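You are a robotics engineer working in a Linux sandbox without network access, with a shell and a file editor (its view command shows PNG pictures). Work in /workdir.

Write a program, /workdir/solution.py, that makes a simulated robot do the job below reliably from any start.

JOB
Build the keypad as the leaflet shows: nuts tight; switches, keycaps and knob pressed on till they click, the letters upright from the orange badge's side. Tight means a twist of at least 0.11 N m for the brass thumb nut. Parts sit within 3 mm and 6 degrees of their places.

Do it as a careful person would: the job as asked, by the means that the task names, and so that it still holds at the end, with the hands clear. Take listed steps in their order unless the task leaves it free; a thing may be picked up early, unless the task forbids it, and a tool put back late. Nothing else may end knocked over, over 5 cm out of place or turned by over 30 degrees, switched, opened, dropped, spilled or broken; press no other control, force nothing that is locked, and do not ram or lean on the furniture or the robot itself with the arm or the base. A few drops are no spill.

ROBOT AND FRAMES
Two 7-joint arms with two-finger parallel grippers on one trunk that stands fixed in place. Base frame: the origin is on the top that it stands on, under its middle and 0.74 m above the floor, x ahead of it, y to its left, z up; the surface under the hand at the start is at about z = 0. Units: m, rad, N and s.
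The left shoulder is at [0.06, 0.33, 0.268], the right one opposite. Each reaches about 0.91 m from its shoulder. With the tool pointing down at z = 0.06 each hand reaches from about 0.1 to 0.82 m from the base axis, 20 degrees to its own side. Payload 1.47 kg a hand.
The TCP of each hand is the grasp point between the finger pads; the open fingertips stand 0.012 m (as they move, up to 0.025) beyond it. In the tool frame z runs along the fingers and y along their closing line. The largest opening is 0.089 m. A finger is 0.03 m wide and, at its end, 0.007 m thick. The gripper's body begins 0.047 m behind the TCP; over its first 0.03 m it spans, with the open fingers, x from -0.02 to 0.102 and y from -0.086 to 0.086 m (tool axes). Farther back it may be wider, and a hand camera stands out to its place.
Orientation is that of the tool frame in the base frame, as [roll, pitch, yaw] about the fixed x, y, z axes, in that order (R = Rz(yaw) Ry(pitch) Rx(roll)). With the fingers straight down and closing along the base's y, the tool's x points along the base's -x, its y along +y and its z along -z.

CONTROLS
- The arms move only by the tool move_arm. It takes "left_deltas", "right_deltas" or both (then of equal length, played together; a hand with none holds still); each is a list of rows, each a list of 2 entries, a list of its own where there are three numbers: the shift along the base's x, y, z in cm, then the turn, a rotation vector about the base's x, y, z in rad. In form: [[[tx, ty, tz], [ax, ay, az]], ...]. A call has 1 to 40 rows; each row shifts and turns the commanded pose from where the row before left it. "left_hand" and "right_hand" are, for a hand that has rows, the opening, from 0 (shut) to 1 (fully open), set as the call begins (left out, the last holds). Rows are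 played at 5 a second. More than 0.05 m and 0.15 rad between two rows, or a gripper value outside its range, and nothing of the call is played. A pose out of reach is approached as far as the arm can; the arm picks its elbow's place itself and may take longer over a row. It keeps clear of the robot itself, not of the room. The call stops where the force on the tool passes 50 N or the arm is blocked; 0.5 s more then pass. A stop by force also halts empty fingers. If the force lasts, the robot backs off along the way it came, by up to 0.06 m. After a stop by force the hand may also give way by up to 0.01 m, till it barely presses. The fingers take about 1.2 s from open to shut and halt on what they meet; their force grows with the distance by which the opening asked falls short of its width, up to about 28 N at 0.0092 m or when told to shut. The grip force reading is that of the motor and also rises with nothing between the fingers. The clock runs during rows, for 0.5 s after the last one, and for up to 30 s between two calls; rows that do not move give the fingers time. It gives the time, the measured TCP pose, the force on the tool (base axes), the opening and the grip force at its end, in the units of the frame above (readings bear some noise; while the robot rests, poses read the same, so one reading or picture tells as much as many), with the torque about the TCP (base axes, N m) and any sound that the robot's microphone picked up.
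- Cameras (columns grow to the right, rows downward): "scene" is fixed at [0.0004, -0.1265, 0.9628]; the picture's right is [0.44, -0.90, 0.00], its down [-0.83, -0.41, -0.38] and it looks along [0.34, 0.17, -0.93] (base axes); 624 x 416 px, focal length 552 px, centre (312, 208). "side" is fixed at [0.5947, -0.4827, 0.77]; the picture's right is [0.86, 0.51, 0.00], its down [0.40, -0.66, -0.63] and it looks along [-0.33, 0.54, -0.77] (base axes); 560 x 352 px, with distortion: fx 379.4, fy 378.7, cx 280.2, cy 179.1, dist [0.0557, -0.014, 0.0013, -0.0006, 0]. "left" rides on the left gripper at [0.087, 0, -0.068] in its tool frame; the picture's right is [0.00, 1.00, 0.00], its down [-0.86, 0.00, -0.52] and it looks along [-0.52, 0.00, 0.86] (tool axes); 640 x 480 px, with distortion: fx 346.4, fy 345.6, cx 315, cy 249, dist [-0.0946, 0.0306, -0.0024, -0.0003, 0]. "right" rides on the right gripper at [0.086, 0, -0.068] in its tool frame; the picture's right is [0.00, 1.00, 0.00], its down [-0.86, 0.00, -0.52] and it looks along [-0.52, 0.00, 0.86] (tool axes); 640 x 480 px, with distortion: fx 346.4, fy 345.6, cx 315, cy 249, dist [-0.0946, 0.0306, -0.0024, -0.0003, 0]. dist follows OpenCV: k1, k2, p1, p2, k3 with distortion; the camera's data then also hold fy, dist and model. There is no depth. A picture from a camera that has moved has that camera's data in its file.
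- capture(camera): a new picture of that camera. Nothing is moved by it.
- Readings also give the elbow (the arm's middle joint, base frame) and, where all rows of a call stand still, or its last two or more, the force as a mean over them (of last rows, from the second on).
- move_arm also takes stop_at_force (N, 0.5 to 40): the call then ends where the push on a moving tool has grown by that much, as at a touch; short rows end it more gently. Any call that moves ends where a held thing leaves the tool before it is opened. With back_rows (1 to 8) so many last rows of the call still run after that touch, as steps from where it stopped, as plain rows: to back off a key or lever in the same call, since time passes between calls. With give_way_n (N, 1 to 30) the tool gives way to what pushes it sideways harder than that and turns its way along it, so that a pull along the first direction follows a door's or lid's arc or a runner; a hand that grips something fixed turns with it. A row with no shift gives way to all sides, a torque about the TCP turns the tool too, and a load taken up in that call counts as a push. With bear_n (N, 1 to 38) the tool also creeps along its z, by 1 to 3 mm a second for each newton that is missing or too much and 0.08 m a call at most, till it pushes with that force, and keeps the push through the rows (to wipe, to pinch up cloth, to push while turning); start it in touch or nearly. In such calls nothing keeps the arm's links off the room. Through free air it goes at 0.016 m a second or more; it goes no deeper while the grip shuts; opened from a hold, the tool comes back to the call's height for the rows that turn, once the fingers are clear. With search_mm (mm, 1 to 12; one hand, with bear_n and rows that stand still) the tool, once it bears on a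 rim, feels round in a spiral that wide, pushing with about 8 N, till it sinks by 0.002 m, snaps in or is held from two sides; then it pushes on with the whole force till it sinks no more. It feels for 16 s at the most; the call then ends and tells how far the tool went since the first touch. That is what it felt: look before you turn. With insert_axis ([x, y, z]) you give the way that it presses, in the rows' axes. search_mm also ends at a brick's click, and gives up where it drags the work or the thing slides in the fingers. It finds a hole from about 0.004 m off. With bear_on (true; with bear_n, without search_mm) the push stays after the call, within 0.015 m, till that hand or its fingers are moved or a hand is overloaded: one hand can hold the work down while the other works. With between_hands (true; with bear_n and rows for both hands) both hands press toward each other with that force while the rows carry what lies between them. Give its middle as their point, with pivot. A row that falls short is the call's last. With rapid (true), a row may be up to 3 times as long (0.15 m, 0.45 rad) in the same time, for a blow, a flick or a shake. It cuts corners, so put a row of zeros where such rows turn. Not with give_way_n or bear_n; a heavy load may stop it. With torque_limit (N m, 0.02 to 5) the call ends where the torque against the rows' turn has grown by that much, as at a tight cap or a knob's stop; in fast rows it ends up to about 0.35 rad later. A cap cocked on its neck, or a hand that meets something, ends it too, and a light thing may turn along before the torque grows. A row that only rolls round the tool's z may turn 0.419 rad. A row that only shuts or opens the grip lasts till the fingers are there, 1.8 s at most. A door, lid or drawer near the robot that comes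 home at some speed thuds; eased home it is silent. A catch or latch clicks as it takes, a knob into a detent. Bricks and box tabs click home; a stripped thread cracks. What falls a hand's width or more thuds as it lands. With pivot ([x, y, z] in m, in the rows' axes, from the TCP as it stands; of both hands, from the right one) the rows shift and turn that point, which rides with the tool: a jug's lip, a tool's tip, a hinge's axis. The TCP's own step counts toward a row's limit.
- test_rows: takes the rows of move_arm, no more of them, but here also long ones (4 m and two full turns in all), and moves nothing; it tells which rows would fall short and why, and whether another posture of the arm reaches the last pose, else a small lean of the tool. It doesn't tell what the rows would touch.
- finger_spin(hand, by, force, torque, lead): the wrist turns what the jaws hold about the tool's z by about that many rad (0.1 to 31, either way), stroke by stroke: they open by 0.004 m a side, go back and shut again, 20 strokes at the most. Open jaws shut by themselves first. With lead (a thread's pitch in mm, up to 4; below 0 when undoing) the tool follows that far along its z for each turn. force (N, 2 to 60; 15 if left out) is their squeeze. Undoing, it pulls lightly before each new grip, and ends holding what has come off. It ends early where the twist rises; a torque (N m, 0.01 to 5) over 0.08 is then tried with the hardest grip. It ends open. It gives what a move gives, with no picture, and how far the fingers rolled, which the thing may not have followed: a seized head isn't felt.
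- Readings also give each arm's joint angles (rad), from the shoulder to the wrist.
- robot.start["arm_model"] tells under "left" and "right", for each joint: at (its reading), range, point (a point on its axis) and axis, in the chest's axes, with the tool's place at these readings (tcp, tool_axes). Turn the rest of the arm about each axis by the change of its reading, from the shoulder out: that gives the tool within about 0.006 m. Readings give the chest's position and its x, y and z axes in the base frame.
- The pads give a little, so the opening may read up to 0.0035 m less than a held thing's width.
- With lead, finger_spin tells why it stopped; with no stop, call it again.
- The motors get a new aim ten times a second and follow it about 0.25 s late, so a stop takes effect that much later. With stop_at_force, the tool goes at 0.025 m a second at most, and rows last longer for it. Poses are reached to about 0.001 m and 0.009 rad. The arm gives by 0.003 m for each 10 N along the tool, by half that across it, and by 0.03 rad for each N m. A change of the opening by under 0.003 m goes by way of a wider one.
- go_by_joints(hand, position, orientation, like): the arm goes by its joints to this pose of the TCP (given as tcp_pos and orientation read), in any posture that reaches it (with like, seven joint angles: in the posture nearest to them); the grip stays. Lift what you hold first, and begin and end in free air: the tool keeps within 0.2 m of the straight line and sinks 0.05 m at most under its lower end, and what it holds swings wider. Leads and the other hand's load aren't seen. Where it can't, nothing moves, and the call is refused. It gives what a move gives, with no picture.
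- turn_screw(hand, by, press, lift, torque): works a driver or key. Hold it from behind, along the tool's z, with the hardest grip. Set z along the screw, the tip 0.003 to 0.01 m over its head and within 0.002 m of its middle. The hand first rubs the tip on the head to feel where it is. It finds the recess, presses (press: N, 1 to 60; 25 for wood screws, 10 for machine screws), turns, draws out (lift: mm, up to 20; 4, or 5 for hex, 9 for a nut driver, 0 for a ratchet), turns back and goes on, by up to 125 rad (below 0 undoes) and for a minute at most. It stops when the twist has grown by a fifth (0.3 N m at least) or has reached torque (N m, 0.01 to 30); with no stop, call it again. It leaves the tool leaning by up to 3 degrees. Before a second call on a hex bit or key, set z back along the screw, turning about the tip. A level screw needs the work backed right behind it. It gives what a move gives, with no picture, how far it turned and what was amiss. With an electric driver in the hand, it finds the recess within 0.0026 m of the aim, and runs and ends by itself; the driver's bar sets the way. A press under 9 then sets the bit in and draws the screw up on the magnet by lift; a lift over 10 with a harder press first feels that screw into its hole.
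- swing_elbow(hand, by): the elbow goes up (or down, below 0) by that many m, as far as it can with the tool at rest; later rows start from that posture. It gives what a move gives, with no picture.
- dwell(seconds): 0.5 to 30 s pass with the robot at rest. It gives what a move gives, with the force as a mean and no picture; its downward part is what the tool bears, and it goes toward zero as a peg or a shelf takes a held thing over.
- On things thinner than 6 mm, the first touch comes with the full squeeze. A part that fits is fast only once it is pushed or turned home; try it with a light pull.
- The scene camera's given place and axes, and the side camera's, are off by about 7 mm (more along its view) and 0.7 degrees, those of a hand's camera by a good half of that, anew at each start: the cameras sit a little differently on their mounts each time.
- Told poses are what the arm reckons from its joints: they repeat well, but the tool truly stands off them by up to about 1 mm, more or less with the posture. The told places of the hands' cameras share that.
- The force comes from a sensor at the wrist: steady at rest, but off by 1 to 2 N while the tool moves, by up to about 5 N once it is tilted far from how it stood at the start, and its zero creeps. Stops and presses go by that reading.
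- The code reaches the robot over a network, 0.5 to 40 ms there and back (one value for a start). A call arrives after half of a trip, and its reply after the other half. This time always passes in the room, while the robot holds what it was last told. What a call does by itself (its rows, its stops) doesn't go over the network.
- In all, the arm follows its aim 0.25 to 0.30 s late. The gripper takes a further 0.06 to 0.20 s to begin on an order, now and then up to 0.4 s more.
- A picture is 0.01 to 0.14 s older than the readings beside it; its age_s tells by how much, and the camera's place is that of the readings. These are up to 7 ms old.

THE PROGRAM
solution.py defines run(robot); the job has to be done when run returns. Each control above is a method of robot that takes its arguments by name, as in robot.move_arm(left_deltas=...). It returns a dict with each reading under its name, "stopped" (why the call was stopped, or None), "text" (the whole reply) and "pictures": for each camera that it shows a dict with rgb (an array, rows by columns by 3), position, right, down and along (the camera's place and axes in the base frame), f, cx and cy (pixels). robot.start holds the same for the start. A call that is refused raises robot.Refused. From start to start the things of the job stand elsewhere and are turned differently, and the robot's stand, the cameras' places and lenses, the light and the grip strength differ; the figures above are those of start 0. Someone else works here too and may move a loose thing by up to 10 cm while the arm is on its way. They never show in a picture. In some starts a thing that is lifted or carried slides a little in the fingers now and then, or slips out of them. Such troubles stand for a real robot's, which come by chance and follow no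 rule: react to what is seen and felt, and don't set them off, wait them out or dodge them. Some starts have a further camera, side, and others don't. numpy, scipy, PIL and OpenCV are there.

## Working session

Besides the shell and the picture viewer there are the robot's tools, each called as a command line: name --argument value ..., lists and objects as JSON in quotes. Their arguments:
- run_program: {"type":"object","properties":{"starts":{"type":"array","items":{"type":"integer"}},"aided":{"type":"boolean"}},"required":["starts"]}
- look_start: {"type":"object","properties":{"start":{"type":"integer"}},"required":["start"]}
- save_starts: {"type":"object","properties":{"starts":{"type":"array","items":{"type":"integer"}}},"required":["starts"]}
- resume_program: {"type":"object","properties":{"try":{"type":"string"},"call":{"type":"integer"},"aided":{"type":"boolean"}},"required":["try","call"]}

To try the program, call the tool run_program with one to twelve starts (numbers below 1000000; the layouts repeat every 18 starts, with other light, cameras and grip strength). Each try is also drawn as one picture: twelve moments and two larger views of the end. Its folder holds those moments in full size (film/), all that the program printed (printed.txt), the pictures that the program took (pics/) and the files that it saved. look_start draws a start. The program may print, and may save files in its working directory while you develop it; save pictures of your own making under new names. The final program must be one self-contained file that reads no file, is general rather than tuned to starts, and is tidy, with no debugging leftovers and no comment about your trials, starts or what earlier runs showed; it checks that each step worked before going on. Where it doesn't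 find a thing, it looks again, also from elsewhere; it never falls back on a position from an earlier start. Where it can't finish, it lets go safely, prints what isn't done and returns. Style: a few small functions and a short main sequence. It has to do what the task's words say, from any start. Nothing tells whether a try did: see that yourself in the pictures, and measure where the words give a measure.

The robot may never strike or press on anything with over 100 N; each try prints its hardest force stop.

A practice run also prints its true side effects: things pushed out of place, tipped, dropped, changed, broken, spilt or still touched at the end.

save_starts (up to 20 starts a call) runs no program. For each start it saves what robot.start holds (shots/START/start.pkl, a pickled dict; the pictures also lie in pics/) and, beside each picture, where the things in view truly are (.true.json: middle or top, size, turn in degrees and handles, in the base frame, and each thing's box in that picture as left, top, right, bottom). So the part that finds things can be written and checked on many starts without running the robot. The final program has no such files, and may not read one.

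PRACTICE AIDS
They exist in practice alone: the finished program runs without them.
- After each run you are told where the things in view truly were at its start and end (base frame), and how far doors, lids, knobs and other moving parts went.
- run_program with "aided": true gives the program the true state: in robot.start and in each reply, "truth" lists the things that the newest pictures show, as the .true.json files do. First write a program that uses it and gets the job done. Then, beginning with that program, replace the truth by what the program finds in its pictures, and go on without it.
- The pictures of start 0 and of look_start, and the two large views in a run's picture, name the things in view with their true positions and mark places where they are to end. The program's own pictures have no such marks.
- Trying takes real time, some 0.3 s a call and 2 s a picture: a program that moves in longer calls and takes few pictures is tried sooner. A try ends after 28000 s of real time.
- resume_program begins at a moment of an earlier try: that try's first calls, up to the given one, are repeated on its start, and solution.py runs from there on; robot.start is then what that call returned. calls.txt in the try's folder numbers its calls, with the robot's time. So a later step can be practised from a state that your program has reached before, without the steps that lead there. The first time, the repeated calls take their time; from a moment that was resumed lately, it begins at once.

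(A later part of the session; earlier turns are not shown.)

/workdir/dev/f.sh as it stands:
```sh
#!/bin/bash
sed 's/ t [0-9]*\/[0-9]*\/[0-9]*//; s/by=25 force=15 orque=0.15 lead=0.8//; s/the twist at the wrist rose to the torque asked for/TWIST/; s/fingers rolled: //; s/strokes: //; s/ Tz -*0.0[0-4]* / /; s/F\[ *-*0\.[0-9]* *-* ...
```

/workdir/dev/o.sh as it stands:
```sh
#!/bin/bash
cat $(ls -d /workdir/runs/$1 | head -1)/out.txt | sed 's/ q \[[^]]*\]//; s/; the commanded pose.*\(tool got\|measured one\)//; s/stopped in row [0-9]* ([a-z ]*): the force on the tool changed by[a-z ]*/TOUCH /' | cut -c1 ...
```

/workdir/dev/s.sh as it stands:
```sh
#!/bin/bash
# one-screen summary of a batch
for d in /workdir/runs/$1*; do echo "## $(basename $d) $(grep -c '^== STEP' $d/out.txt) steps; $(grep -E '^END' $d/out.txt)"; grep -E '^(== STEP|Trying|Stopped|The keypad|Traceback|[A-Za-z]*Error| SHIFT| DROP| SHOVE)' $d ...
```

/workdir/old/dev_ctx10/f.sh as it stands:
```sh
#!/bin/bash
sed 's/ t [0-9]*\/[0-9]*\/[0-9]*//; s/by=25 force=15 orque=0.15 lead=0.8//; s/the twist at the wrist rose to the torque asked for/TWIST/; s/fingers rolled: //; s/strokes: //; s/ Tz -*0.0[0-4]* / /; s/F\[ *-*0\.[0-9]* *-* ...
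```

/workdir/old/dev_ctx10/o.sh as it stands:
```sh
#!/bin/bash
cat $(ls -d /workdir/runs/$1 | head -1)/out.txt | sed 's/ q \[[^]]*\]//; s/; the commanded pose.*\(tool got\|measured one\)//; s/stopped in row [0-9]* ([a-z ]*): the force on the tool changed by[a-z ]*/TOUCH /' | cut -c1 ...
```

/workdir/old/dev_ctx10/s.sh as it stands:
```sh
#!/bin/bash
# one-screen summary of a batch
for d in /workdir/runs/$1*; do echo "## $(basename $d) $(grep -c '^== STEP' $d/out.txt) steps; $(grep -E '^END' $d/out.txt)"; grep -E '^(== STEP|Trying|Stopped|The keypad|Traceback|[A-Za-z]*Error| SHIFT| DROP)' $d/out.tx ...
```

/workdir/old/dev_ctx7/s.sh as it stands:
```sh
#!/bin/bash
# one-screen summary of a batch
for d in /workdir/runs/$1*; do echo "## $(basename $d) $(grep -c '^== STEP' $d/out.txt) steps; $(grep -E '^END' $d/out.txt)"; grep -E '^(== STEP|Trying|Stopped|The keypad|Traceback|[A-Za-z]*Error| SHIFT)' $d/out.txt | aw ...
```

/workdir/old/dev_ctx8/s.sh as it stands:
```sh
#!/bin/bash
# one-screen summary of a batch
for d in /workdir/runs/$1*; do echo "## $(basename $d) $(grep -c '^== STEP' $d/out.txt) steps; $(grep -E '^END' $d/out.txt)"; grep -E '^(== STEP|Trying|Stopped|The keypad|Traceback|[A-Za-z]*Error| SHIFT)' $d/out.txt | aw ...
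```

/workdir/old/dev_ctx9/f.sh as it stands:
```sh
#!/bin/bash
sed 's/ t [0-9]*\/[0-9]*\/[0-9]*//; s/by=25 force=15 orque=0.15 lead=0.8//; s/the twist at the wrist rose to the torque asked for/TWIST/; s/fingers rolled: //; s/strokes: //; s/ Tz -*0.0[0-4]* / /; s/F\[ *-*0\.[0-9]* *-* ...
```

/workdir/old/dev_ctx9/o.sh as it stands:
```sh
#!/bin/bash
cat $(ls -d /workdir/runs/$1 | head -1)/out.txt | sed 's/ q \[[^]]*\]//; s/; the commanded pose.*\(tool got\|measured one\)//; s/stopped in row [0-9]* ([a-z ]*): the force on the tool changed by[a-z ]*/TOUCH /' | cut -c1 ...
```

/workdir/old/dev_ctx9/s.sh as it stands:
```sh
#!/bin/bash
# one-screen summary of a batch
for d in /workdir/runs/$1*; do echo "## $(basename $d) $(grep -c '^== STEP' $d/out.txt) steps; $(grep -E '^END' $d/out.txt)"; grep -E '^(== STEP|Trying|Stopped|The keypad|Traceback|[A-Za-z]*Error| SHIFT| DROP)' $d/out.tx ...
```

run_program --starts '[126,128,130,132,134,135,138,140,142,143]' --aided true

```text
start 126: the program ran to its end; ended at 1118 s after 718 calls; force stops 0; side effects: pad plate is still touched; picture: runs/037_start126/film.png
truly, at the start (base frame, m): keypad base middle [0.315, 0.05, 0.022], turned -90.0 degrees; foam strip middle [0.413, 0.12, 0.019], turned -90.0 degrees; keypad circuit board middle [0.234, -0.191, 0.018], turned 1.0 degrees; switch plate middle [0.335, 0.288, 0.02], turned 0.0 degrees; brass thumb nut middle [0.419, -0.02, 0.014], turned -96.0 degrees; brass thumb nut middle [0.263, 0.384, 0.006], turned 135.0 degrees; key switch middle [0.234, 0.054, 0.016], turned 123.0 degrees; key switch middle [0.269, 0.065, 0.016], turned 92.0 degrees; key switch middle [0.261, -0.139, 0.016], turned -160.0 degrees; key switch middle [0.397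, -0.17, 0.016], turned 176.0 degrees; key switch middle [0.348, -0.081, 0.016], turned -16.0 degrees; red keycap middle [0.128, 0.092, 0.006], turned 30.0 degrees; green keycap middle [0.49, -0.207, 0.006], turned 161.0 degrees; yellow keycap middle [0.168, 0.017, 0.006], turned -139.0 degrees; blue keycap middle [0.237, -0.011, 0.014], turned -90.0 degrees; white keycap middle [0.21, -0.142, 0.014], turned 117.0 degrees
truly, at the end (base frame, m): keypad base middle [0.315, 0.05, 0.022], turned -90.0 degrees; foam strip middle [0.315, 0.05, 0.022], turned -90.0 degrees; keypad circuit board middle [0.315, 0.05, 0.033], turned -89.0 degrees; switch plate middle [0.314, 0.05, 0.044], turned -89.0 degrees; brass thumb nut middle [0.419, -0.02, 0.014], turned -96.0 degrees; brass thumb nut middle [0.263, 0.384, 0.006], turned 135.0 degrees; key switch middle [0.22, 0.05, 0.016], turned 103.0 degrees; key switch middle [0.269, 0.066, 0.016], turned 96.0 degrees; key switch middle [0.261, -0.139, 0.016], turned -160.0 degrees; key switch middle [0.397, -0.17, 0.016], turned 176.0 degrees; key switch middle [0.348, -0.081, 0.016], turned -16.0 degrees; red keycap middle [0.128, 0.092, 0.006], turned 30.0 degrees; green keycap middle [0.49, -0.207, 0.006], turned 161.0 degrees; yellow keycap middle [0.168, 0.017, 0.006], turned -139.0 degrees; blue keycap middle [0.231, -0.016, 0.014], turned -74.0 degrees; white keycap middle [0.21, -0.142, 0.014], turned 117.0 degrees

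start 128: the program ran to its end; ended at 657 s after 405 calls; force stops 0; side effects: none; picture: runs/037_start128/film.png
truly, at the start (base frame, m): keypad base middle [0.315, 0.05, 0.022], turned -90.0 degrees; foam strip middle [0.413, 0.12, 0.019], turned -90.0 degrees; keypad circuit board middle [0.347, -0.11, 0.018], turned 3.0 degrees; switch plate middle [0.335, 0.288, 0.02], turned 0.0 degrees; brass thumb nut middle [0.193, -0.087, 0.008], turned -83.0 degrees; brass thumb nut middle [0.166, 0.045, 0.006], turned -21.0 degrees; key switch middle [0.205, 0.358, 0.008], turned -32.0 degrees; key switch middle [0.451, 0.372, 0.008], turned 69.0 degrees; key switch middle [0.256, -0.197, 0.016], turned -149.0 degrees; key switch middle [0.166, -0.243, 0.008], turned 25.0 degrees; key switch middle [0.169, 0.22, 0.008], turned -117.0 degrees; red keycap middle [0.15, -0.102, 0.006], turned -124.0 degrees; green keycap middle [0.271, -0.158, 0.014], turned 122.0 degrees; yellow keycap middle [0.185, -0.009, 0.006], turned 106.0 degrees; blue keycap middle [0.122, 0.195, 0.006], turned 47.0 degrees; white keycap middle [0.206, 0.058, 0.014], turned 58.0 degrees
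truly, at the end (base frame, m): keypad base middle [0.315, 0.05, 0.022], turned -90.0 degrees; foam strip middle [0.315, 0.05, 0.021], turned -90.0 degrees; keypad circuit board middle [0.314, 0.05, 0.033], turned -90.0 degrees; switch plate middle [0.315, 0.05, 0.027], turned -90.0 degrees; brass thumb nut middle [0.193, -0.087, 0.008], turned -84.0 degrees; brass thumb nut middle [0.166, 0.045, 0.006], turned -21.0 degrees; key switch middle [0.205, 0.358, 0.008], turned -32.0 degrees; key switch middle [0.451, 0.372, 0.008], turned 69.0 degrees; key switch middle [0.256, -0.197, 0.016], turned -149.0 degrees; key switch middle [0.166, -0.243, 0.008], turned 25.0 degrees; key switch middle [0.169, 0.22, 0.008], turned -117.0 degrees; red keycap middle [0.15, -0.102, 0.006], turned -124.0 degrees; green keycap middle [0.271, -0.158, 0.014], turned 122.0 degrees; yellow keycap middle [0.185, -0.009, 0.006], turned 106.0 degrees; blue keycap middle [0.122, 0.195, 0.006], turned 47.0 degrees; white keycap middle [0.206, 0.058, 0.014], turned 58.0 degrees

start 130: the program ran to its end; ended at 1154 s after 713 calls; force stops 0; side effects: pad plate is still touched; picture: runs/037_start130/film.png
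truly, at the start (base frame, m): keypad base middle [0.315, 0.0, 0.022], turned -90.0 degrees; foam strip middle [0.413, 0.07, 0.019], turned -90.0 degrees; keypad circuit board middle [0.413, -0.15, 0.027], turned -90.0 degrees; switch plate middle [0.335, 0.238, 0.02], turned 0.0 degrees; brass thumb nut middle [0.22, 0.297, 0.006], turned -108.0 degrees; brass thumb nut middle [0.127, -0.11, 0.006], turned 77.0 degrees; key switch middle [0.319, 0.191, 0.016], turned -125.0 degrees; key switch middle [0.184, -0.157, 0.008], turned -104.0 degrees; key switch middle [0.176, 0.126, 0.008], turned 19.0 degrees; key switch middle [0.129, -0.192, 0.008], turned 20.0 degrees; key switch middle [0.148, -0.233, 0.008], turned -63.0 degrees; red keycap middle [0.26, -0.317, 0.006], turned 102.0 degrees; green keycap middle [0.13, -0.149, 0.006], turned -35.0 degrees; yellow keycap middle [0.278, -0.209, 0.014], turned 51.0 degrees; blue keycap middle [0.429, -0.334, 0.006], turned -99.0 degrees; white keycap middle [0.295, -0.254, 0.014], turned 165.0 degrees
truly, at the end (base frame, m): keypad base middle [0.315, -0.001, 0.022], turned -90.0 degrees; foam strip middle [0.316, 0.0, 0.022], turned -90.0 degrees; keypad circuit board middle [0.316, 0.0, 0.033], turned -90.0 degrees; switch plate middle [0.315, -0.001, 0.077], turned -90.0 degrees; brass thumb nut middle [0.22, 0.297, 0.006], turned -108.0 degrees; brass thumb nut middle [0.127, -0.11, 0.006], turned 77.0 degrees; key switch middle [0.319, 0.191, 0.016], turned -125.0 degrees; key switch middle [0.184, -0.157, 0.008], turned -104.0 degrees; key switch middle [0.176, 0.126, 0.008], turned 19.0 degrees; key switch middle [0.129, -0.192, 0.008], turned 20.0 degrees; key switch middle [0.148, -0.233, 0.008],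 turned -63.0 degrees; red keycap middle [0.26, -0.317, 0.006], turned 102.0 degrees; green keycap middle [0.13, -0.149, 0.006], turned -35.0 degrees; yellow keycap middle [0.278, -0.209, 0.014], turned 51.0 degrees; blue keycap middle [0.429, -0.334, 0.006], turned -99.0 degrees; white keycap middle [0.295, -0.254, 0.014], turned 165.0 degrees

start 132: the program ran to its end; ended at 768 s after 444 calls; force stops 0; side effects: none; picture: runs/037_start132/film.png
truly, at the start (base frame, m): keypad base middle [0.315, -0.05, 0.022], turned -90.0 degrees; foam strip middle [0.413, 0.02, 0.019], turned -90.0 degrees; keypad circuit board middle [0.281, -0.336, 0.017], turned -40.0 degrees; switch plate middle [0.335, 0.188, 0.02], turned 0.0 degrees; brass thumb nut middle [0.195, 0.242, 0.006], turned -123.0 degrees; brass thumb nut middle [0.172, -0.054, 0.006], turned -144.0 degrees; key switch middle [0.271, 0.074, 0.016], turned 144.0 degrees; key switch middle [0.138, 0.03, 0.008], turned -9.0 degrees; key switch middle [0.077, 0.093, 0.008], turned -139.0 degrees; key switch middle [0.213, -0.191, 0.016], turned 98.0 degrees; key switch middle [0.189, -0.103, 0.008], turned 19.0 degrees; red keycap middle [0.291, -0.216, 0.014], turned -25.0 degrees; green keycap middle [0.366, -0.119, 0.014], turned -173.0 degrees; yellow keycap middle [0.376, -0.166, 0.014], turned -104.0 degrees; blue keycap middle [0.123, -0.034, 0.006], turned -104.0 degrees; white keycap middle [0.232, -0.112, 0.014], turned -171.0 degrees
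truly, at the end (base frame, m): keypad base middle [0.315, -0.048, 0.022], turned -90.0 degrees; foam strip middle [0.315, -0.048, 0.021], turned -89.0 degrees; keypad circuit board middle [0.315, -0.048, 0.033], turned -90.0 degrees; switch plate middle [0.315, -0.048, 0.027], turned -90.0 degrees; brass thumb nut middle [0.195, 0.242, 0.006], turned -123.0 degrees; brass thumb nut middle [0.172, -0.054, 0.006], turned -144.0 degrees; key switch middle [0.271, 0.074, 0.016], turned 144.0 degrees; key switch middle [0.138, 0.03, 0.008], turned -9.0 degrees; key switch middle [0.077, 0.093, 0.008], turned -139.0 degrees; key switch middle [0.213, -0.191, 0.016], turned 98.0 degrees; key switch middle [0.189, -0.103, 0.008], turned 19.0 degrees; red keycap middle [0.291, -0.216, 0.014], turned -25.0 degrees; green keycap middle [0.378, -0.12, 0.014], turned -178.0 degrees; yellow keycap middle [0.376, -0.166, 0.014], turned -104.0 degrees; blue keycap middle [0.123, -0.034, 0.006], turned -104.0 degrees; white keycap middle [0.232, -0.112, 0.014], turned -171.0 degrees

start 134: the program ran to its end; ended at 966 s after 553 calls; force stops 0; side effects: none; picture: runs/037_start134/film.png
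truly, at the start (base frame, m): keypad base middle [0.265, 0.0, 0.022], turned -90.0 degrees; foam strip middle [0.363, 0.07, 0.019], turned -90.0 degrees; keypad circuit board middle [0.363, -0.15, 0.027], turned -90.0 degrees; switch plate middle [0.285, 0.238, 0.02], turned 0.0 degrees; brass thumb nut middle [0.319, -0.018, 0.014], turned -88.0 degrees; brass thumb nut middle [0.183, -0.069, 0.014], turned 7.0 degrees; key switch middle [0.139, -0.038, 0.009], turned 49.0 degrees; key switch middle [0.051, -0.161, 0.008], turned -47.0 degrees; key switch middle [0.106, 0.001, 0.008], turned -48.0 degrees; key switch middle [0.19, -0.134, 0.016], turned 132.0 degrees; key switch middle [0.135, 0.164, 0.007], turned 92.0 degrees; red keycap middle [0.202, 0.075, 0.014], turned 16.0 degrees; green keycap middle [0.161, -0.244, 0.014], turned -163.0 degrees; yellow keycap middle [0.074, -0.2, 0.006], turned 134.0 degrees; blue keycap middle [0.305, -0.141, 0.014], turned 30.0 degrees; white keycap middle [0.109, 0.052, 0.006], turned 126.0 degrees
truly, at the end (base frame, m): keypad base middle [0.265, 0.0, 0.022], turned -90.0 degrees; foam strip middle [0.265, 0.0, 0.021], turned -90.0 degrees; keypad circuit board middle [0.266, 0.0, 0.033], turned -90.0 degrees; switch plate middle [0.265, 0.0, 0.027], turned -90.0 degrees; brass thumb nut middle [0.319, -0.018, 0.014], turned -88.0 degrees; brass thumb nut middle [0.183, -0.069, 0.014], turned 7.0 degrees; key switch middle [0.139, -0.038, 0.009], turned 46.0 degrees; key switch middle [0.051, -0.161, 0.008], turned -47.0 degrees; key switch middle [0.106, 0.001, 0.008], turned -48.0 degrees; key switch middle [0.19, -0.134, 0.016], turned 132.0 degrees; key switch middle [0.135, 0.164, 0.007], turned 92.0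 degrees; red keycap middle [0.197, 0.078, 0.014], turned 5.0 degrees; green keycap middle [0.161, -0.244, 0.014], turned -163.0 degrees; yellow keycap middle [0.074, -0.2, 0.006], turned 134.0 degrees; blue keycap middle [0.305, -0.141, 0.014], turned 30.0 degrees; white keycap middle [0.109, 0.052, 0.006], turned 126.0 degrees

start 135: the program ran to its end; ended at 294 s after 197 calls; force stops 0; side effects: none; picture: runs/037_start135/film.png
truly, at the start (base frame, m): keypad base middle [0.341, 0.135, 0.022], turned -97.0 degrees; foam strip middle [0.413, 0.12, 0.019], turned -90.0 degrees; keypad circuit board middle [0.413, -0.1, 0.027], turned -90.0 degrees; switch plate middle [0.335, 0.288, 0.02], turned 0.0 degrees; brass thumb nut middle [0.201, 0.094, 0.014], turned 172.0 degrees; brass thumb nut middle [0.234, -0.061, 0.014], turned -126.0 degrees; key switch middle [0.281, 0.355, 0.007], turned -36.0 degrees; key switch middle [0.278, 0.224, 0.016], turned -133.0 degrees; key switch middle [0.331, -0.205, 0.016], turned 107.0 degrees; key switch middle [0.088, 0.096, 0.008], turned 79.0 degrees; key switch middle [0.248, -0.186, 0.016], turned -88.0 degrees; red keycap middle [0.21, -0.104, 0.014], turned 54.0 degrees; green keycap middle [0.157, 0.245, 0.006], turned -11.0 degrees; yellow keycap middle [0.499, -0.217, 0.006], turned -80.0 degrees; blue keycap middle [0.346, -0.113, 0.014], turned 170.0 degrees; white keycap middle [0.312, -0.258, 0.006], turned 67.0 degrees
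truly, at the end (base frame, m): keypad base middle [0.341, 0.135, 0.022], turned -97.0 degrees; foam strip middle [0.341, 0.135, 0.021], turned -97.0 degrees; keypad circuit board middle [0.341, 0.135, 0.033], turned -97.0 degrees; switch plate middle [0.341, 0.136, 0.027], turned -97.0 degrees; brass thumb nut middle [0.201, 0.094, 0.014], turned 172.0 degrees; brass thumb nut middle [0.234, -0.061, 0.014], turned -126.0 degrees; key switch middle [0.281, 0.355, 0.007], turned -36.0 degrees; key switch middle [0.278, 0.224, 0.016], turned -133.0 degrees; key switch middle [0.331, -0.205, 0.016], turned 107.0 degrees; key switch middle [0.088, 0.096, 0.008], turned 79.0 degrees; key switch middle [0.248, -0.186, 0.016], turned -88.0 degrees; red keycap middle [0.21, -0.104, 0.014], turned 54.0 degrees; green keycap middle [0.157, 0.245, 0.006], turned -11.0 degrees; yellow keycap middle [0.499, -0.217, 0.006], turned -80.0 degrees; blue keycap middle [0.346, -0.113, 0.014], turned 170.0 degrees; white keycap middle [0.312, -0.258, 0.006], turned 67.0 degrees

start 138: the program ran to its end; ended at 1041 s after 600 calls; force stops 0; side effects: none; picture: runs/037_start138/film.png
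truly, at the start (base frame, m): keypad base middle [0.265, 0.0, 0.022], turned -90.0 degrees; foam strip middle [0.363, 0.07, 0.019], turned -90.0 degrees; keypad circuit board middle [0.317, -0.299, 0.015], turned -166.0 degrees; switch plate middle [0.285, 0.238, 0.02], turned 0.0 degrees; brass thumb nut middle [0.072, 0.009, 0.006], turned 180.0 degrees; brass thumb nut middle [0.387, -0.083, 0.014], turned -103.0 degrees; key switch middle [0.113, -0.029, 0.008], turned 142.0 degrees; key switch middle [0.203, 0.011, 0.016], turned -61.0 degrees; key switch middle [0.099, 0.214, 0.008], turned 0.0 degrees; key switch middle [0.126, -0.162, 0.007], turned -81.0 degrees; key switch middle [0.311, -0.193, 0.016], turned 37.0 degrees; red keycap middle [0.212, -0.191, 0.014], turned -7.0 degrees; green keycap middle [0.118, 0.054, 0.006], turned -70.0 degrees; yellow keycap middle [0.292, -0.136, 0.014], turned 128.0 degrees; blue keycap middle [0.071, -0.257, 0.006], turned -113.0 degrees; white keycap middle [0.119, 0.102, 0.006], turned -98.0 degrees
truly, at the end (base frame, m): keypad base middle [0.29, 0.001, 0.022], turned -120.0 degrees; foam strip middle [0.291, 0.001, 0.022], turned -120.0 degrees; keypad circuit board middle [0.324, 0.069, 0.04], turned -117.0 degrees; switch plate middle [0.205, 0.126, 0.011], turned -91.0 degrees; brass thumb nut middle [0.072, 0.009, 0.006], turned 180.0 degrees; brass thumb nut middle [0.387, -0.083, 0.014], turned -103.0 degrees; key switch middle [0.113, -0.029, 0.008], turned 142.0 degrees; key switch middle [0.159, -0.008, 0.016], turned -68.0 degrees; key switch middle [0.099, 0.214, 0.008], turned 0.0 degrees; key switch middle [0.126, -0.162, 0.007], turned -81.0 degrees; key switch middle [0.311, -0.193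, 0.016], turned 37.0 degrees; red keycap middle [0.212, -0.191, 0.014], turned -7.0 degrees; green keycap middle [0.118, 0.054, 0.006], turned -70.0 degrees; yellow keycap middle [0.33, 0.17, 0.014], turned 60.0 degrees; blue keycap middle [0.071, -0.257, 0.006], turned -113.0 degrees; white keycap middle [0.119, 0.102, 0.006], turned -98.0 degrees

start 140: the program ran to its end; ended at 967 s after 528 calls; force stops 0; side effects: none; picture: runs/037_start140/film.png
truly, at the start (base frame, m): keypad base middle [0.265, -0.132, 0.022], turned -91.0 degrees; foam strip middle [0.363, 0.07, 0.019], turned -90.0 degrees; keypad circuit board middle [0.363, -0.15, 0.027], turned -90.0 degrees; switch plate middle [0.285, 0.238, 0.02], turned 0.0 degrees; brass thumb nut middle [0.162, 0.26, 0.014], turned 170.0 degrees; brass thumb nut middle [0.054, 0.172, 0.006], turned 11.0 degrees; key switch middle [0.213, -0.057, 0.016], turned -180.0 degrees; key switch middle [0.256, 0.151, 0.016], turned 100.0 degrees; key switch middle [0.111, -0.042, 0.008], turned -101.0 degrees; key switch middle [0.117, 0.012, 0.008], turned -60.0 degrees; key switch middle [0.173, 0.195, 0.016], turned 18.0 degrees; red keycap middle [0.107, -0.102, 0.006], turned 30.0 degrees; green keycap middle [0.303, 0.086, 0.014], turned -84.0 degrees; yellow keycap middle [0.439, -0.288, 0.006], turned -139.0 degrees; blue keycap middle [0.179, -0.215, 0.014], turned -114.0 degrees; white keycap middle [0.268, -0.327, 0.006], turned 36.0 degrees
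truly, at the end (base frame, m): keypad base middle [0.265, -0.132, 0.022], turned -91.0 degrees; foam strip middle [0.265, -0.131, 0.021], turned -91.0 degrees; keypad circuit board middle [0.265, -0.131, 0.033], turned -91.0 degrees; switch plate middle [0.265, -0.131, 0.027], turned -91.0 degrees; brass thumb nut middle [0.162, 0.26, 0.014], turned 170.0 degrees; brass thumb nut middle [0.054, 0.172, 0.006], turned 11.0 degrees; key switch middle [0.213, -0.057, 0.016], turned -179.0 degrees; key switch middle [0.256, 0.151, 0.016], turned 100.0 degrees; key switch middle [0.111, -0.042, 0.008], turned -101.0 degrees; key switch middle [0.117, 0.012, 0.008], turned -60.0 degrees; key switch middle [0.173, 0.195, 0.016], turned 18.0 degrees; red keycap middle [0.107, -0.102, 0.006], turned 30.0 degrees; green keycap middle [0.303, 0.086, 0.014], turned -84.0 degrees; yellow keycap middle [0.439, -0.288, 0.006], turned -139.0 degrees; blue keycap middle [0.179, -0.215, 0.014], turned -114.0 degrees; white keycap middle [0.268, -0.327, 0.006], turned 36.0 degrees

start 142: the program ran to its end; ended at 808 s after 486 calls; force stops 0; side effects: none; picture: runs/037_start142/film.png
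truly, at the start (base frame, m): keypad base middle [0.315, -0.05, 0.022], turned -90.0 degrees; foam strip middle [0.413, 0.02, 0.019], turned -90.0 degrees; keypad circuit board middle [0.413, -0.2, 0.027], turned -90.0 degrees; switch plate middle [0.335, 0.188, 0.02], turned 0.0 degrees; brass thumb nut middle [0.115, -0.012, 0.006], turned 108.0 degrees; brass thumb nut middle [0.22, 0.283, 0.006], turned -96.0 degrees; key switch middle [0.258, -0.009, 0.016], turned 19.0 degrees; key switch middle [0.122, -0.155, 0.008], turned -94.0 degrees; key switch middle [0.352, -0.297, 0.016], turned 163.0 degrees; key switch middle [0.368, -0.043, 0.016], turned 30.0 degrees; key switch middle [0.178, -0.326, 0.007], turned -48.0 degrees; red keycap middle [0.14, -0.236, 0.006], turned 66.0 degrees; green keycap middle [0.201, -0.183, 0.014], turned -54.0 degrees; yellow keycap middle [0.431, -0.366, 0.006], turned 72.0 degrees; blue keycap middle [0.187, -0.085, 0.006], turned 44.0 degrees; white keycap middle [0.241, -0.224, 0.014], turned -141.0 degrees
truly, at the end (base frame, m): keypad base middle [0.315, -0.05, 0.022], turned -90.0 degrees; foam strip middle [0.315, -0.05, 0.021], turned -90.0 degrees; keypad circuit board middle [0.315, -0.049, 0.033], turned -90.0 degrees; switch plate middle [0.315, -0.049, 0.027], turned -90.0 degrees; brass thumb nut middle [0.115, -0.012, 0.006], turned 108.0 degrees; brass thumb nut middle [0.22, 0.283, 0.006], turned -96.0 degrees; key switch middle [0.239, -0.008, 0.016], turned 0.0 degrees; key switch middle [0.122, -0.155, 0.008], turned -94.0 degrees; key switch middle [0.352, -0.297, 0.016], turned 163.0 degrees; key switch middle [0.384, -0.044, 0.016], turned 0.0 degrees; key switch middle [0.178, -0.326, 0.007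], turned -48.0 degrees; red keycap middle [0.14, -0.236, 0.006], turned 66.0 degrees; green keycap middle [0.201, -0.183, 0.014], turned -54.0 degrees; yellow keycap middle [0.431, -0.366, 0.006], turned 72.0 degrees; blue keycap middle [0.187, -0.085, 0.006], turned 44.0 degrees; white keycap middle [0.241, -0.224, 0.014], turned -141.0 degrees

start 143: the program ran to its end; ended at 229 s after 159 calls; force stops 0; side effects: none; picture: runs/037_start143/film.png
truly, at the start (base frame, m): keypad base middle [0.265, 0.0, 0.022], turned -90.0 degrees; foam strip middle [0.363, 0.07, 0.019], turned -90.0 degrees; keypad circuit board middle [0.344, -0.134, 0.026], turned -90.0 degrees; switch plate middle [0.285, 0.238, 0.02], turned 0.0 degrees; brass thumb nut middle [0.156, 0.357, 0.006], turned 138.0 degrees; brass thumb nut middle [0.122, -0.007, 0.006], turned 6.0 degrees; key switch middle [0.21, 0.157, 0.016], turned -94.0 degrees; key switch middle [0.212, -0.056, 0.016], turned -173.0 degrees; key switch middle [0.169, -0.26, 0.016], turned -18.0 degrees; key switch middle [0.102, -0.095, 0.008], turned 60.0 degrees; key switch middle [0.446, -0.236, 0.008], turned 67.0 degrees; red keycap middle [0.356, -0.356, 0.006], turned 57.0 degrees; green keycap middle [0.207, 0.042, 0.014], turned 49.0 degrees; yellow keycap middle [0.06, -0.117, 0.006], turned -41.0 degrees; blue keycap middle [0.144, 0.123, 0.012], turned -122.0 degrees; white keycap middle [0.391, -0.311, 0.006], turned -71.0 degrees
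truly, at the end (base frame, m): keypad base middle [0.265, 0.0, 0.022], turned -90.0 degrees; foam strip middle [0.265, 0.0, 0.021], turned -90.0 degrees; keypad circuit board middle [0.265, 0.0, 0.033], turned -90.0 degrees; switch plate middle [0.266, 0.0, 0.027], turned -90.0 degrees; brass thumb nut middle [0.156, 0.357, 0.006], turned 138.0 degrees; brass thumb nut middle [0.122, -0.007, 0.006], turned 6.0 degrees; key switch middle [0.21, 0.157, 0.016], turned -94.0 degrees; key switch middle [0.212, -0.056, 0.016], turned -173.0 degrees; key switch middle [0.169, -0.26, 0.016], turned -18.0 degrees; key switch middle [0.102, -0.095, 0.008], turned 60.0 degrees; key switch middle [0.446, -0.236, 0.008], turned 67.0 degrees; red keycap middle [0.356, -0.356, 0.006], turned 57.0 degrees; green keycap middle [0.207, 0.042, 0.014], turned 49.0 degrees; yellow keycap middle [0.06, -0.117, 0.006], turned -41.0 degrees; blue keycap middle [0.144, 0.123, 0.012], turned -122.0 degrees; white keycap middle [0.391, -0.311, 0.006], turned -71.0 degrees
```

```bash
cd /workdir; dev/s.sh 037 70 40
```

```text
## 037_start126 3 steps; END calls 719 t 2102 cpu 112 MB 250
circuit: DROP circuit|circuit: the circuit has slipped out of the fingers.|circuit: shift circuit|plate: DROP plate|plate: the plate has slipped out of the fingers.|plate: shift plate|plate: the fingers did not get hold of the plate.|plate: shift plate|plate: SHOVE|plate: shift plate|plate: DROP plate|plate: the plate has slipped out of the fingers.|plate: DROP plate|plate: the plate has slipped out of the fingers.|plate: shift plate|plate: DROP plate|plate: the plate has slipped out of the fingers.|plate: shift plate|4x plate: the plate does not go into its place.|plate: shift plate|plate: the plate does not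 go into its place.|plate: Traceback (most recent call last):|plate: SystemError: dev stop|
## 037_start128 3 steps; END calls 405 t 1152 cpu 75 MB 251
circuit: DROP circuit|circuit: the circuit has slipped out of the fingers.|circuit: shift circuit|plate: DROP plate|plate: the plate has slipped out of the fingers.|plate: shift plate|plate: the plate has slipped out of the fingers.|plate: shift plate|plate: DROP plate|plate: the plate has slipped out of the fingers.|plate: shift plate|plate: DROP plate|plate: the plate has slipped out of the fingers.|plate: shift plate|plate: DROP plate|plate: the plate has slipped out of the fingers.|plate: shift plate|plate: The keypad is built.|
## 037_start130 3 steps; END calls 714 t 2100 cpu 149 MB 250
foam: the foam does not go into its place.|foam: shift foam|foam: SHOVE|foam: the switch is not where it was seen.|circuit: DROP circuit|circuit: the circuit has slipped out of the fingers.|circuit: shift circuit|plate: DROP plate|plate: the plate has slipped out of the fingers.|2x plate: shift plate|plate: DROP plate|plate: the plate has slipped out of the fingers.|plate: shift plate|plate: DROP plate|plate: the plate has slipped out of the fingers.|plate: shift plate|plate: SHOVE|plate: shift plate|plate: SHOVE|plate: shift plate|plate: DROP plate|plate: the plate has slipped out of the fingers.|plate: shift plate|3x plate: the plate does not go into its place.|plate: Traceback (most recent call last):|plate: SystemError: dev stop|
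## 037_start132 3 steps; END calls 444 t 1354 cpu 122 MB 250
circuit: DROP circuit|circuit: the circuit has slipped out of the fingers.|circuit: shift circuit|circuit: SHOVE|circuit: shift circuit|circuit: SHOVE|circuit: shift circuit|plate: DROP plate|plate: the plate has slipped out of the fingers.|plate: shift plate|plate: the plate has slipped out of the fingers.|plate: DROP plate|plate: the plate has slipped out of the fingers.|plate: shift plate|plate: the plate has slipped out of the fingers.|plate: shift plate|plate: DROP plate|plate: the plate has slipped out of the fingers.|plate: shift plate|plate: The keypad is built.|
## 037_start134 3 steps; END calls 553 t 1699 cpu 141 MB 251
circuit: DROP circuit|circuit: the circuit has slipped out of the fingers.|circuit: shift circuit|plate: DROP plate|plate: the plate has slipped out of the fingers.|plate: shift plate|plate: DROP plate|plate: the plate has slipped out of the fingers.|plate: shift plate|plate: SHOVE|plate: shift plate|plate: SHOVE|plate: shift plate|plate: SHOVE|plate: shift plate|plate: SHOVE|plate: shift plate|plate: SHOVE|plate: shift plate|plate: DROP plate|plate: the plate has slipped out of the fingers.|plate: shift plate|plate: the fingers did not get hold of the plate.|plate: shift plate|plate: the fingers did not get hold of the plate.|plate: shift plate|plate: the fingers did not get hold of the plate.|plate: shift plate|plate: the plate has slipped out of the fingers.|plate: shift plate|plate: The keypad is built.|
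## 037_start135 3 steps; END calls 197 t 531 cpu 32 MB 249
foam: the left hand finds no room where it is needed.|plate: DROP plate|plate: the plate has slipped out of the fingers.|plate: shift plate|plate: DROP plate|plate: the plate has slipped out of the fingers.|plate: The keypad is built.|
## 037_start138 3 steps; END calls 600 t 1731 cpu 166 MB 255
circuit: DROP circuit|circuit: the circuit has slipped out of the fingers.|2x circuit: shift circuit|circuit: the circuit does not go into its place.|plate: DROP plate|plate: the plate has slipped out of the fingers.|plate: shift plate|plate: SHOVE|plate: shift yellow|plate: shift base|plate: the base no longer lies as it did.|plate: shift base|plate: the plate is not where it was seen.|plate: shift base|4x plate: the base is not where it was seen.|plate: the knob is not where it was seen.|plate: shift base|plate: the base is not where it was seen.|plate: the knob is not where it was seen.|plate: the base is not where it was seen.|plate: shift base|plate: the base is not where it was seen.|plate: shift base|plate: the base cannot be taken hold of.|plate: shift base|plate: the base cannot be taken hold of.|plate: the base is not where it was seen.|plate: Stopped: the plate could not be fitted. Not done: plate|
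## 037_start140 3 steps; END calls 528 t 1674 cpu 205 MB 251
circuit: DROP circuit|circuit: the circuit has slipped out of the fingers.|circuit: the circuit is not where it was seen.|circuit: shift circuit|circuit: SHOVE|circuit: the circuit cannot be taken hold of.|circuit: shift circuit|circuit: SHOVE|circuit: the circuit cannot be taken hold of.|circuit: shift circuit|circuit: SHOVE|circuit: the circuit cannot be taken hold of.|circuit: shift circuit|circuit: SHOVE|circuit: the circuit cannot be taken hold of.|circuit: shift circuit|circuit: SHOVE|circuit: the circuit cannot be taken hold of.|circuit: shift circuit|circuit: SHOVE|circuit: the circuit cannot be taken hold of.|circuit: shift circuit|circuit: SHOVE|circuit: the circuit cannot be taken hold of.|circuit: shift circuit|circuit: SHOVE|circuit: the circuit cannot be taken hold of.|circuit: shift circuit|circuit: SHOVE|circuit: the circuit cannot be taken hold of.|circuit: shift circuit|circuit: SHOVE|circuit: the circuit cannot be taken hold of.|circuit: shift circuit|plate: DROP plate|plate: the plate has slipped out of the fingers.|plate: shift plate|plate: DROP plate|plate: the plate has slipped out of the fingers.|2x plate: shift plate|
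## 037_start142 3 steps; END calls 486 t 1355 cpu 116 MB 250
circuit: DROP circuit|circuit: the circuit has slipped out of the fingers.|circuit: shift circuit|circuit: SHOVE|circuit: shift circuit|circuit: SHOVE|circuit: shift circuit|plate: DROP plate|plate: the plate has slipped out of the fingers.|plate: shift plate|plate: the fingers did not get hold of the plate.|plate: shift plate|plate: the fingers did not get hold of the plate.|plate: shift plate|plate: DROP plate|plate: the plate has slipped out of the fingers.|plate: shift plate|plate: the fingers did not get hold of the plate.|plate: shift plate|plate: DROP plate|plate: the plate has slipped out of the fingers.|plate: shift plate|plate: DROP plate|plate: the plate has slipped out of the fingers.|plate: shift plate|plate: The keypad is built.|
## 037_start143 3 steps; END calls 159 t 414 cpu 26 MB 247
foam: the right hand finds no room where it is needed.|circuit: the fingers do not get down to the circuit.|plate: DROP plate|plate: the plate has slipped out of the fingers.|plate: The keypad is built.|
```

```bash
cd /workdir; for s in 126 130 138; do echo "## $s"; dev/o.sh 037_start$s | dev/f.sh 150 | grep -E 'DROP|inspect (plate|circuit|foam|base)|SHOVE|Trying|FASTEN|STEP|confirm' | grep -v 'inspect base.*tt 0' | sed 's/ pic / p/; s/share /s/; s/ col [0-9.]*//' | head -52; done
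```

```text
## 126
== STEP foam call 2 t 6
 inspect foam p11 s0.71 [412.4 119.9 15.3] yaw -89.9 tilt 2.4 ERR [-0.7 -0.1 -2.1] dy 0.1 tt 0
 FASTEN lay_on gap 20.7 -> 4.4 True
 confirm foam p16 s0.94 moved [ 0.3 0.3 -0.2] [-0. 0.5 -0.2] ERR [ 0.3 -1.2 -0.9] dy 0.2 tt 0
== STEP circuit call 61 t 167
 inspect circuit p18 s0.67 [ 235.4 -191.1 6.3] yaw 1.4 tilt 0.1 ERR [ 1.4 -0.1 -2.2] dy 0.4 tt 0
 DROP circuit at [ -0.1 -43.2 65.1] yaw 28.8 tilt 0.2
Trying again: the circuit has slipped out of the fingers.
 inspect circuit p30 s0.81 [250.9 39.4 13.6] yaw -76.9 tilt 16.7 ERR [ 0.2 -0.2 -1.3] dy 0.1 tt 17
 inspect circuit p34 s0.75 [ 340.3 -150.7 7.1] yaw -149.8 tilt 0.1 ERR [-0.7 -0.7 -1.4] dy 0.2 tt 0
 FASTEN lay_on gap 17.3 -> 10.0 False
 FASTEN lay_on gap 17.7 -> 0.2 True
 confirm circuit p41 s0.93 moved [-0.5 -0.2 -0.1] [-0.2 0.1 0. ] ERR [-0.7 0.8 -0.6] dy 0.2 tt 0
== STEP plate call 147 t 403
 inspect plate p43 s0.82 [335.3 288.2 15.8] yaw 0.0 tilt 0.2 ERR [ 0.3 0.2 -1.7] dy 0.0 tt 0
 DROP plate at [ 0.2 44.4 66.1] yaw 1.7 tilt 0.1
Trying again: the plate has slipped out of the fingers.
 inspect plate p55 s0.89 [359.2 49.7 13.9] yaw -88.2 tilt 15.9 ERR [-0.1 -0.3 -0.7] dy -0.2 tt 16
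Trying again: the fingers did not get hold of the plate.
 inspect plate p59 s1.00 [362.4 50.3 7.4] yaw -89.6 tilt 0.1 ERR [ 0.4 -0.7 -1.1] dy 0.4 tt 0
 SHOVE plate [-0. 47.8 -0.9] yaw 0.3 tilt 0.3
 inspect plate p70 s0.84 [362.9 120.6 6.9] yaw -89.6 tilt 0.1 ERR [ 0.9 -0.4 -1.6] dy 0.4 tt 0
 inspect plate p74 s0.84 [320.3 220. 6.9] yaw 179.7 tilt 0.2 ERR [ 0.3 -0. -1.5] dy -0.3 tt 0
 DROP plate at [ 22. -39.8 65.8] yaw -1.2 tilt 0.0
Trying again: the plate has slipped out of the fingers.
 inspect plate p86 s0.96 [264.2 29.9 17.1] yaw -83.9 tilt 17.1 ERR [-0.6 -0.2 -0.5] dy 0.1 tt 18
 DROP plate at [-16.8 22.5 65.9] yaw -0.1 tilt 0.2
Trying again: the plate has slipped out of the fingers.
 inspect plate p100 s0.82 [376.4 66.5 6.6] yaw -89.9 tilt 0.2 ERR [ 0.4 -0.5 -1.8] dy 0.1 tt 180
 inspect plate p104 s0.83 [240. 190.9 6.9] yaw -89.9 tilt 0.2 ERR [-0. -0. -1.5] dy 0.1 tt 180
 DROP plate at [ 0.4 40.4 66.3] yaw 25.6 tilt 0.1
Trying again: the plate has slipped out of the fingers.
 inspect plate p116 s0.87 [354.8 50.2 25.3] yaw -64.3 tilt 6.6 ERR [-0.3 -0.1 -1.2] dy 0.7 tt 173
 inspect plate p120 s0.88 [ 329.6 -150.4 7.2] yaw 29.7 tilt 0.0 ERR [-0.4 -0.4 -1.3] dy -0.3 tt 180
 FASTEN lay_on gap 18.8 -> 10.5 False
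 FASTEN lay_on gap 18.4 -> 10.6 False
 FASTEN lay_on gap 17.7 -> 10.1 False
Trying again: the plate does not go into its place.
 inspect plate p140 s0.87 [ 301. -119.2 7.2] yaw -60.2 tilt 0.1 ERR [-0. -0.2 -1.3] dy -0.2 tt 180
 FASTEN lay_on gap 18.8 -> 10.4 False
 FASTEN lay_on gap 17.7 -> 10.7 False
 FASTEN lay_on gap 17.9 -> 10.2 False
Trying again: the plate does not go into its place.
 inspect plate p152 s0.81 [280.5 199.7 7.4] yaw -119.9 tilt 0.1 ERR [ 0.5 -0.3 -1. ] dy 0.1 tt 180
 FASTEN lay_on gap 17.7 -> 11.6 False
 FASTEN lay_on gap 17.9 -> 11.9 False
 FASTEN lay_on gap 17.6 -> 11.5 False
Trying again: the plate does not go into its place.
 inspect plate p164 s0.82 [330.9 209.6 6.8] yaw -179.9 tilt 0.1 ERR [ 0.9 -0.4 -1.7] dy 0.1 tt 180
 FASTEN lay_on gap 18.0 -> 10.9 False
 FASTEN lay_on gap 17.5 -> 10.7 False
 FASTEN lay_on gap 17.7 -> 10.5 False
## 130
== STEP foam call 2 t 5
 inspect foam p11 s0.75 [412.8 70.4 16. ] yaw -90.1 tilt 3.0 ERR [-0.3 0.4 -1.4] dy -0.1 tt 0
 FASTEN lay_on gap 22.0 -> 9.1 False
 FASTEN lay_on gap 20.6 -> 8.2 False
 FASTEN lay_on gap 21.2 -> 9.3 False
Trying again: the foam does not go into its place.
 inspect foam p23 s0.73 [241.4 8.7 5.7] yaw -89.8 tilt 0.1 ERR [ 0.4 -1.3 -2.8] dy 0.2 tt 0
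 SHOVE foam [ -8. -74. -1.5] yaw 0.3 tilt 0.1
Trying again: the switch is not where it was seen.
 inspect foam p37 s0.91 [241.3 9.2 7.5] yaw -90.0 tilt 0.2 ERR [ 0.3 -0.8 -1. ] dy 0.0 tt 0
 FASTEN lay_on gap 17.8 -> 0.8 True
 confirm foam p42 s0.98 moved [ 0.6 0.4 -0. ] [0.1 0.4 0.1] ERR [ 0.2 -1.1 -1.3] dy 0.2 tt 0
== STEP circuit call 143 t 392
 inspect circuit p44 s0.71 [ 413. -150. 15.7] yaw -90.1 tilt 0.2 ERR [-0. -0.1 -1.8] dy -0.1 tt 0
 DROP circuit at [ -3.3 -18.9 65.2] yaw -0.1 tilt 0.1
Trying again: the circuit has slipped out of the fingers.
 inspect circuit p56 s0.74 [295. 3.9 22.3] yaw -90.1 tilt 0.8 ERR [-0.1 -0.2 -1.2] dy -0.1 tt 0
 inspect circuit p60 s0.83 [240. -10.2 7.5] yaw -90.0 tilt 0.1 ERR [-0. -0.3 -1. ] dy 0.0 tt 0
 FASTEN lay_on gap 17.9 -> 10.9 False
 FASTEN lay_on gap 17.8 -> 0.1 True
 confirm circuit p67 s0.84 moved [-0.3 0.1 -0.4] [ 0.2 -0.1 -0.1] ERR [ 0.4 0.4 -1.3] dy -0.2 tt 0
== STEP plate call 231 t 627
 inspect plate p69 s0.84 [335.2 238. 16.6] yaw -0.0 tilt 0.0 ERR [ 0.2 0. -0.9] dy -0.0 tt 0
 DROP plate at [-3.3 0. 66.2] yaw 13.0 tilt 0.0
Trying again: the plate has slipped out of the fingers.
 inspect plate p81 s0.90 [327.2 3.8 23.3] yaw -66.9 tilt 0.1 ERR [ 0.2 -0.2 -1.2] dy 0.1 tt 0
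 inspect plate p85 s0.88 [249.8 -0.5 6.6] yaw -90.0 tilt 0.3 ERR [-0.2 -0.5 -1.8] dy -0.0 tt 0
 inspect plate p89 s0.81 [249.9 -60.9 6.9] yaw -90.0 tilt 0.1 ERR [-0.1 0.1 -1.6] dy 0.0 tt 0
 DROP plate at [ 0.5 19.7 66.4] yaw -0.3 tilt 0.3
Trying again: the plate has slipped out of the fingers.
 inspect plate p103 s0.85 [375.9 -0.6 7.1] yaw -89.8 tilt 0.1 ERR [-0.1 -0.6 -1.4] dy 0.2 tt 180
 inspect plate p107 s0.87 [240. -10.4 7.2] yaw -89.9 tilt 0.1 ERR [-0. -0.4 -1.3] dy 0.1 tt 180
 DROP plate at [ -1.6 -15.8 66.1] yaw 0.1 tilt 0.2
Trying again: the plate has slipped out of the fingers.
 inspect plate p119 s0.85 [289.9 1.4 20. ] yaw -89.9 tilt 37.5 ERR [ 0.3 -0.6 -1. ] dy 0.1 tt 143
 SHOVE plate [ -1.9 -25. 12.2] yaw 0.0 tilt 37.5
 inspect plate p130 s0.84 [288.8 -1.7 19.2] yaw -89.6 tilt 35.8 ERR [ 0.3 0.3 -0.7] dy -0.6 tt 144
 SHOVE plate [ 1.2 -26.1 11.5] yaw 0.4 tilt 35.8
 inspect plate p141 s0.81 [285.4 13.9 18.1] yaw -89.9 tilt 30.9 ERR [ 0.1 -0.1 -0.7] dy 0.1 tt 149
 inspect plate p145 s0.79 [250.1 -80.1 6.7] yaw 89.9 tilt 0.1 ERR [ 0.1 -0.1 -1.7] dy -0.1 tt 180
 DROP plate at [-36.1 10.8 67. ] yaw 19.9 tilt 0.3
Trying again: the plate has slipped out of the fingers.
 inspect plate p157 s0.84 [318.2 33.9 23.6] yaw -64.6 tilt 0.2 ERR [ 0.2 -0.1 -0.9] dy 0.4 tt 180
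 inspect plate p161 s0.88 [239.9 -0.8 7.5] yaw 89.7 tilt 0.0 ERR [-0.1 0.2 -1. ] dy -0.3 tt 180
 FASTEN lay_on gap 18.5 -> 10.3 False
 FASTEN lay_on gap 18.2 -> 10.1 False
 FASTEN lay_on gap 18.2 -> 10.6 False
Trying again: the plate does not go into its place.
 inspect plate p173 s0.86 [240.1 -60. 7.4] yaw -90.0 tilt 0.1 ERR [ 0.1 0. -1.1] dy 0.0 tt 180
 FASTEN lay_on gap 18.2 -> 10.9 False
 FASTEN lay_on gap 17.7 -> 11.0 False
 FASTEN lay_on gap 17.8 -> 11.1 False
## 138
== STEP foam call 2 t 5
 inspect foam p11 s0.78 [362. 70.6 16.1] yaw -89.9 tilt 2.9 ERR [-1.1 0.6 -1.4] dy 0.1 tt 0
 FASTEN lay_on gap 20.5 -> 4.6 True
 confirm foam p16 s1.00 moved [-0. -0.1 0.4] [0. 0.3 0.1] ERR [-0.4 -0.8 -0.6] dy 0.1 tt 0
== STEP circuit call 60 t 160
 inspect circuit p18 s0.80 [ 316.3 -298.4 4.2] yaw -165.6 tilt 7.8 ERR [-0.7 -0.7 -1.4] dy 0.4 tt 7
 DROP circuit at [-0.1 6.5 64.3] yaw -0.1 tilt 0.1
Trying again: the circuit has slipped out of the fingers.
 inspect circuit p30 s0.81 [271.2 -3.2 33.7] yaw -89.7 tilt 0.3 ERR [-0.8 -0.2 -1.8] dy 0.3 tt 0
 inspect circuit p34 s0.78 [ 287.8 -329.7 -1.6] yaw 180.0 tilt 0.4 ERR [-1.2 0.3 -2.1] dy -0.0 tt 0
 inspect circuit p38 s0.77 [ 370.4 -330.7 -1.5] yaw -179.6 tilt 0.1 ERR [-0.6 0.3 -2. ] dy 0.4 tt 0
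 FASTEN lay_on gap 18.2 -> 11.7 False
 FASTEN lay_on gap 18.3 -> 11.1 False
 FASTEN lay_on gap 17.9 -> 11.7 False
Trying again: the circuit does not go into its place.
 inspect circuit p50 s0.76 [320. 59.8 6.1] yaw -90.2 tilt 0.1 ERR [-1. -0.2 -2.4] dy -0.2 tt 0
 FASTEN lay_on gap 17.5 -> 10.5 False
 FASTEN lay_on gap 18.0 -> 2.8 True
 confirm circuit p57 s0.49 moved [-0.1 0.7 1.7] [-1.4 -0.1 0.1] ERR [-4.8 0.5 -5.1] dy 3.2 tt 4
== STEP plate call 220 t 594
 inspect plate p59 s0.92 [284.9 237.9 16.6] yaw 0.0 tilt 0.2 ERR [-0.1 -0.1 -0.9] dy 0.0 tt 0
 DROP plate at [ -0.2 -32.9 67.1] yaw 0.1 tilt 0.2
Trying again: the plate has slipped out of the fingers.
 inspect plate p71 s0.88 [234.9 0.6 16.6] yaw -89.9 tilt 28.2 ERR [-0.3 -0.4 -1.2] dy 0.1 tt 29
 SHOVE plate [ -1.3 -29.4 8.6] yaw -0.0 tilt 28.1
Trying again: the base no longer lies as it did.
 inspect plate p88 s0.38 [233. 102.7 7.6] yaw 88.7 tilt 0.0 ERR [ 28. -23.3 -0.9] dy 179.7 tt 0
Trying again: the plate is not where it was seen.
Trying again: the base is not where it was seen.
Trying again: the base is not where it was seen.
Trying again: the base is not where it was seen.
Trying again: the base is not where it was seen.
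Trying again: the knob is not where it was seen.
Trying again: the base is not where it was seen.
Trying again: the knob is not where it was seen.
Trying again: the base is not where it was seen.
Trying again: the base is not where it was seen.
Trying again: the base cannot be taken hold of.
Trying again: the base cannot be taken hold of.
Trying again: the base is not where it was seen.
```

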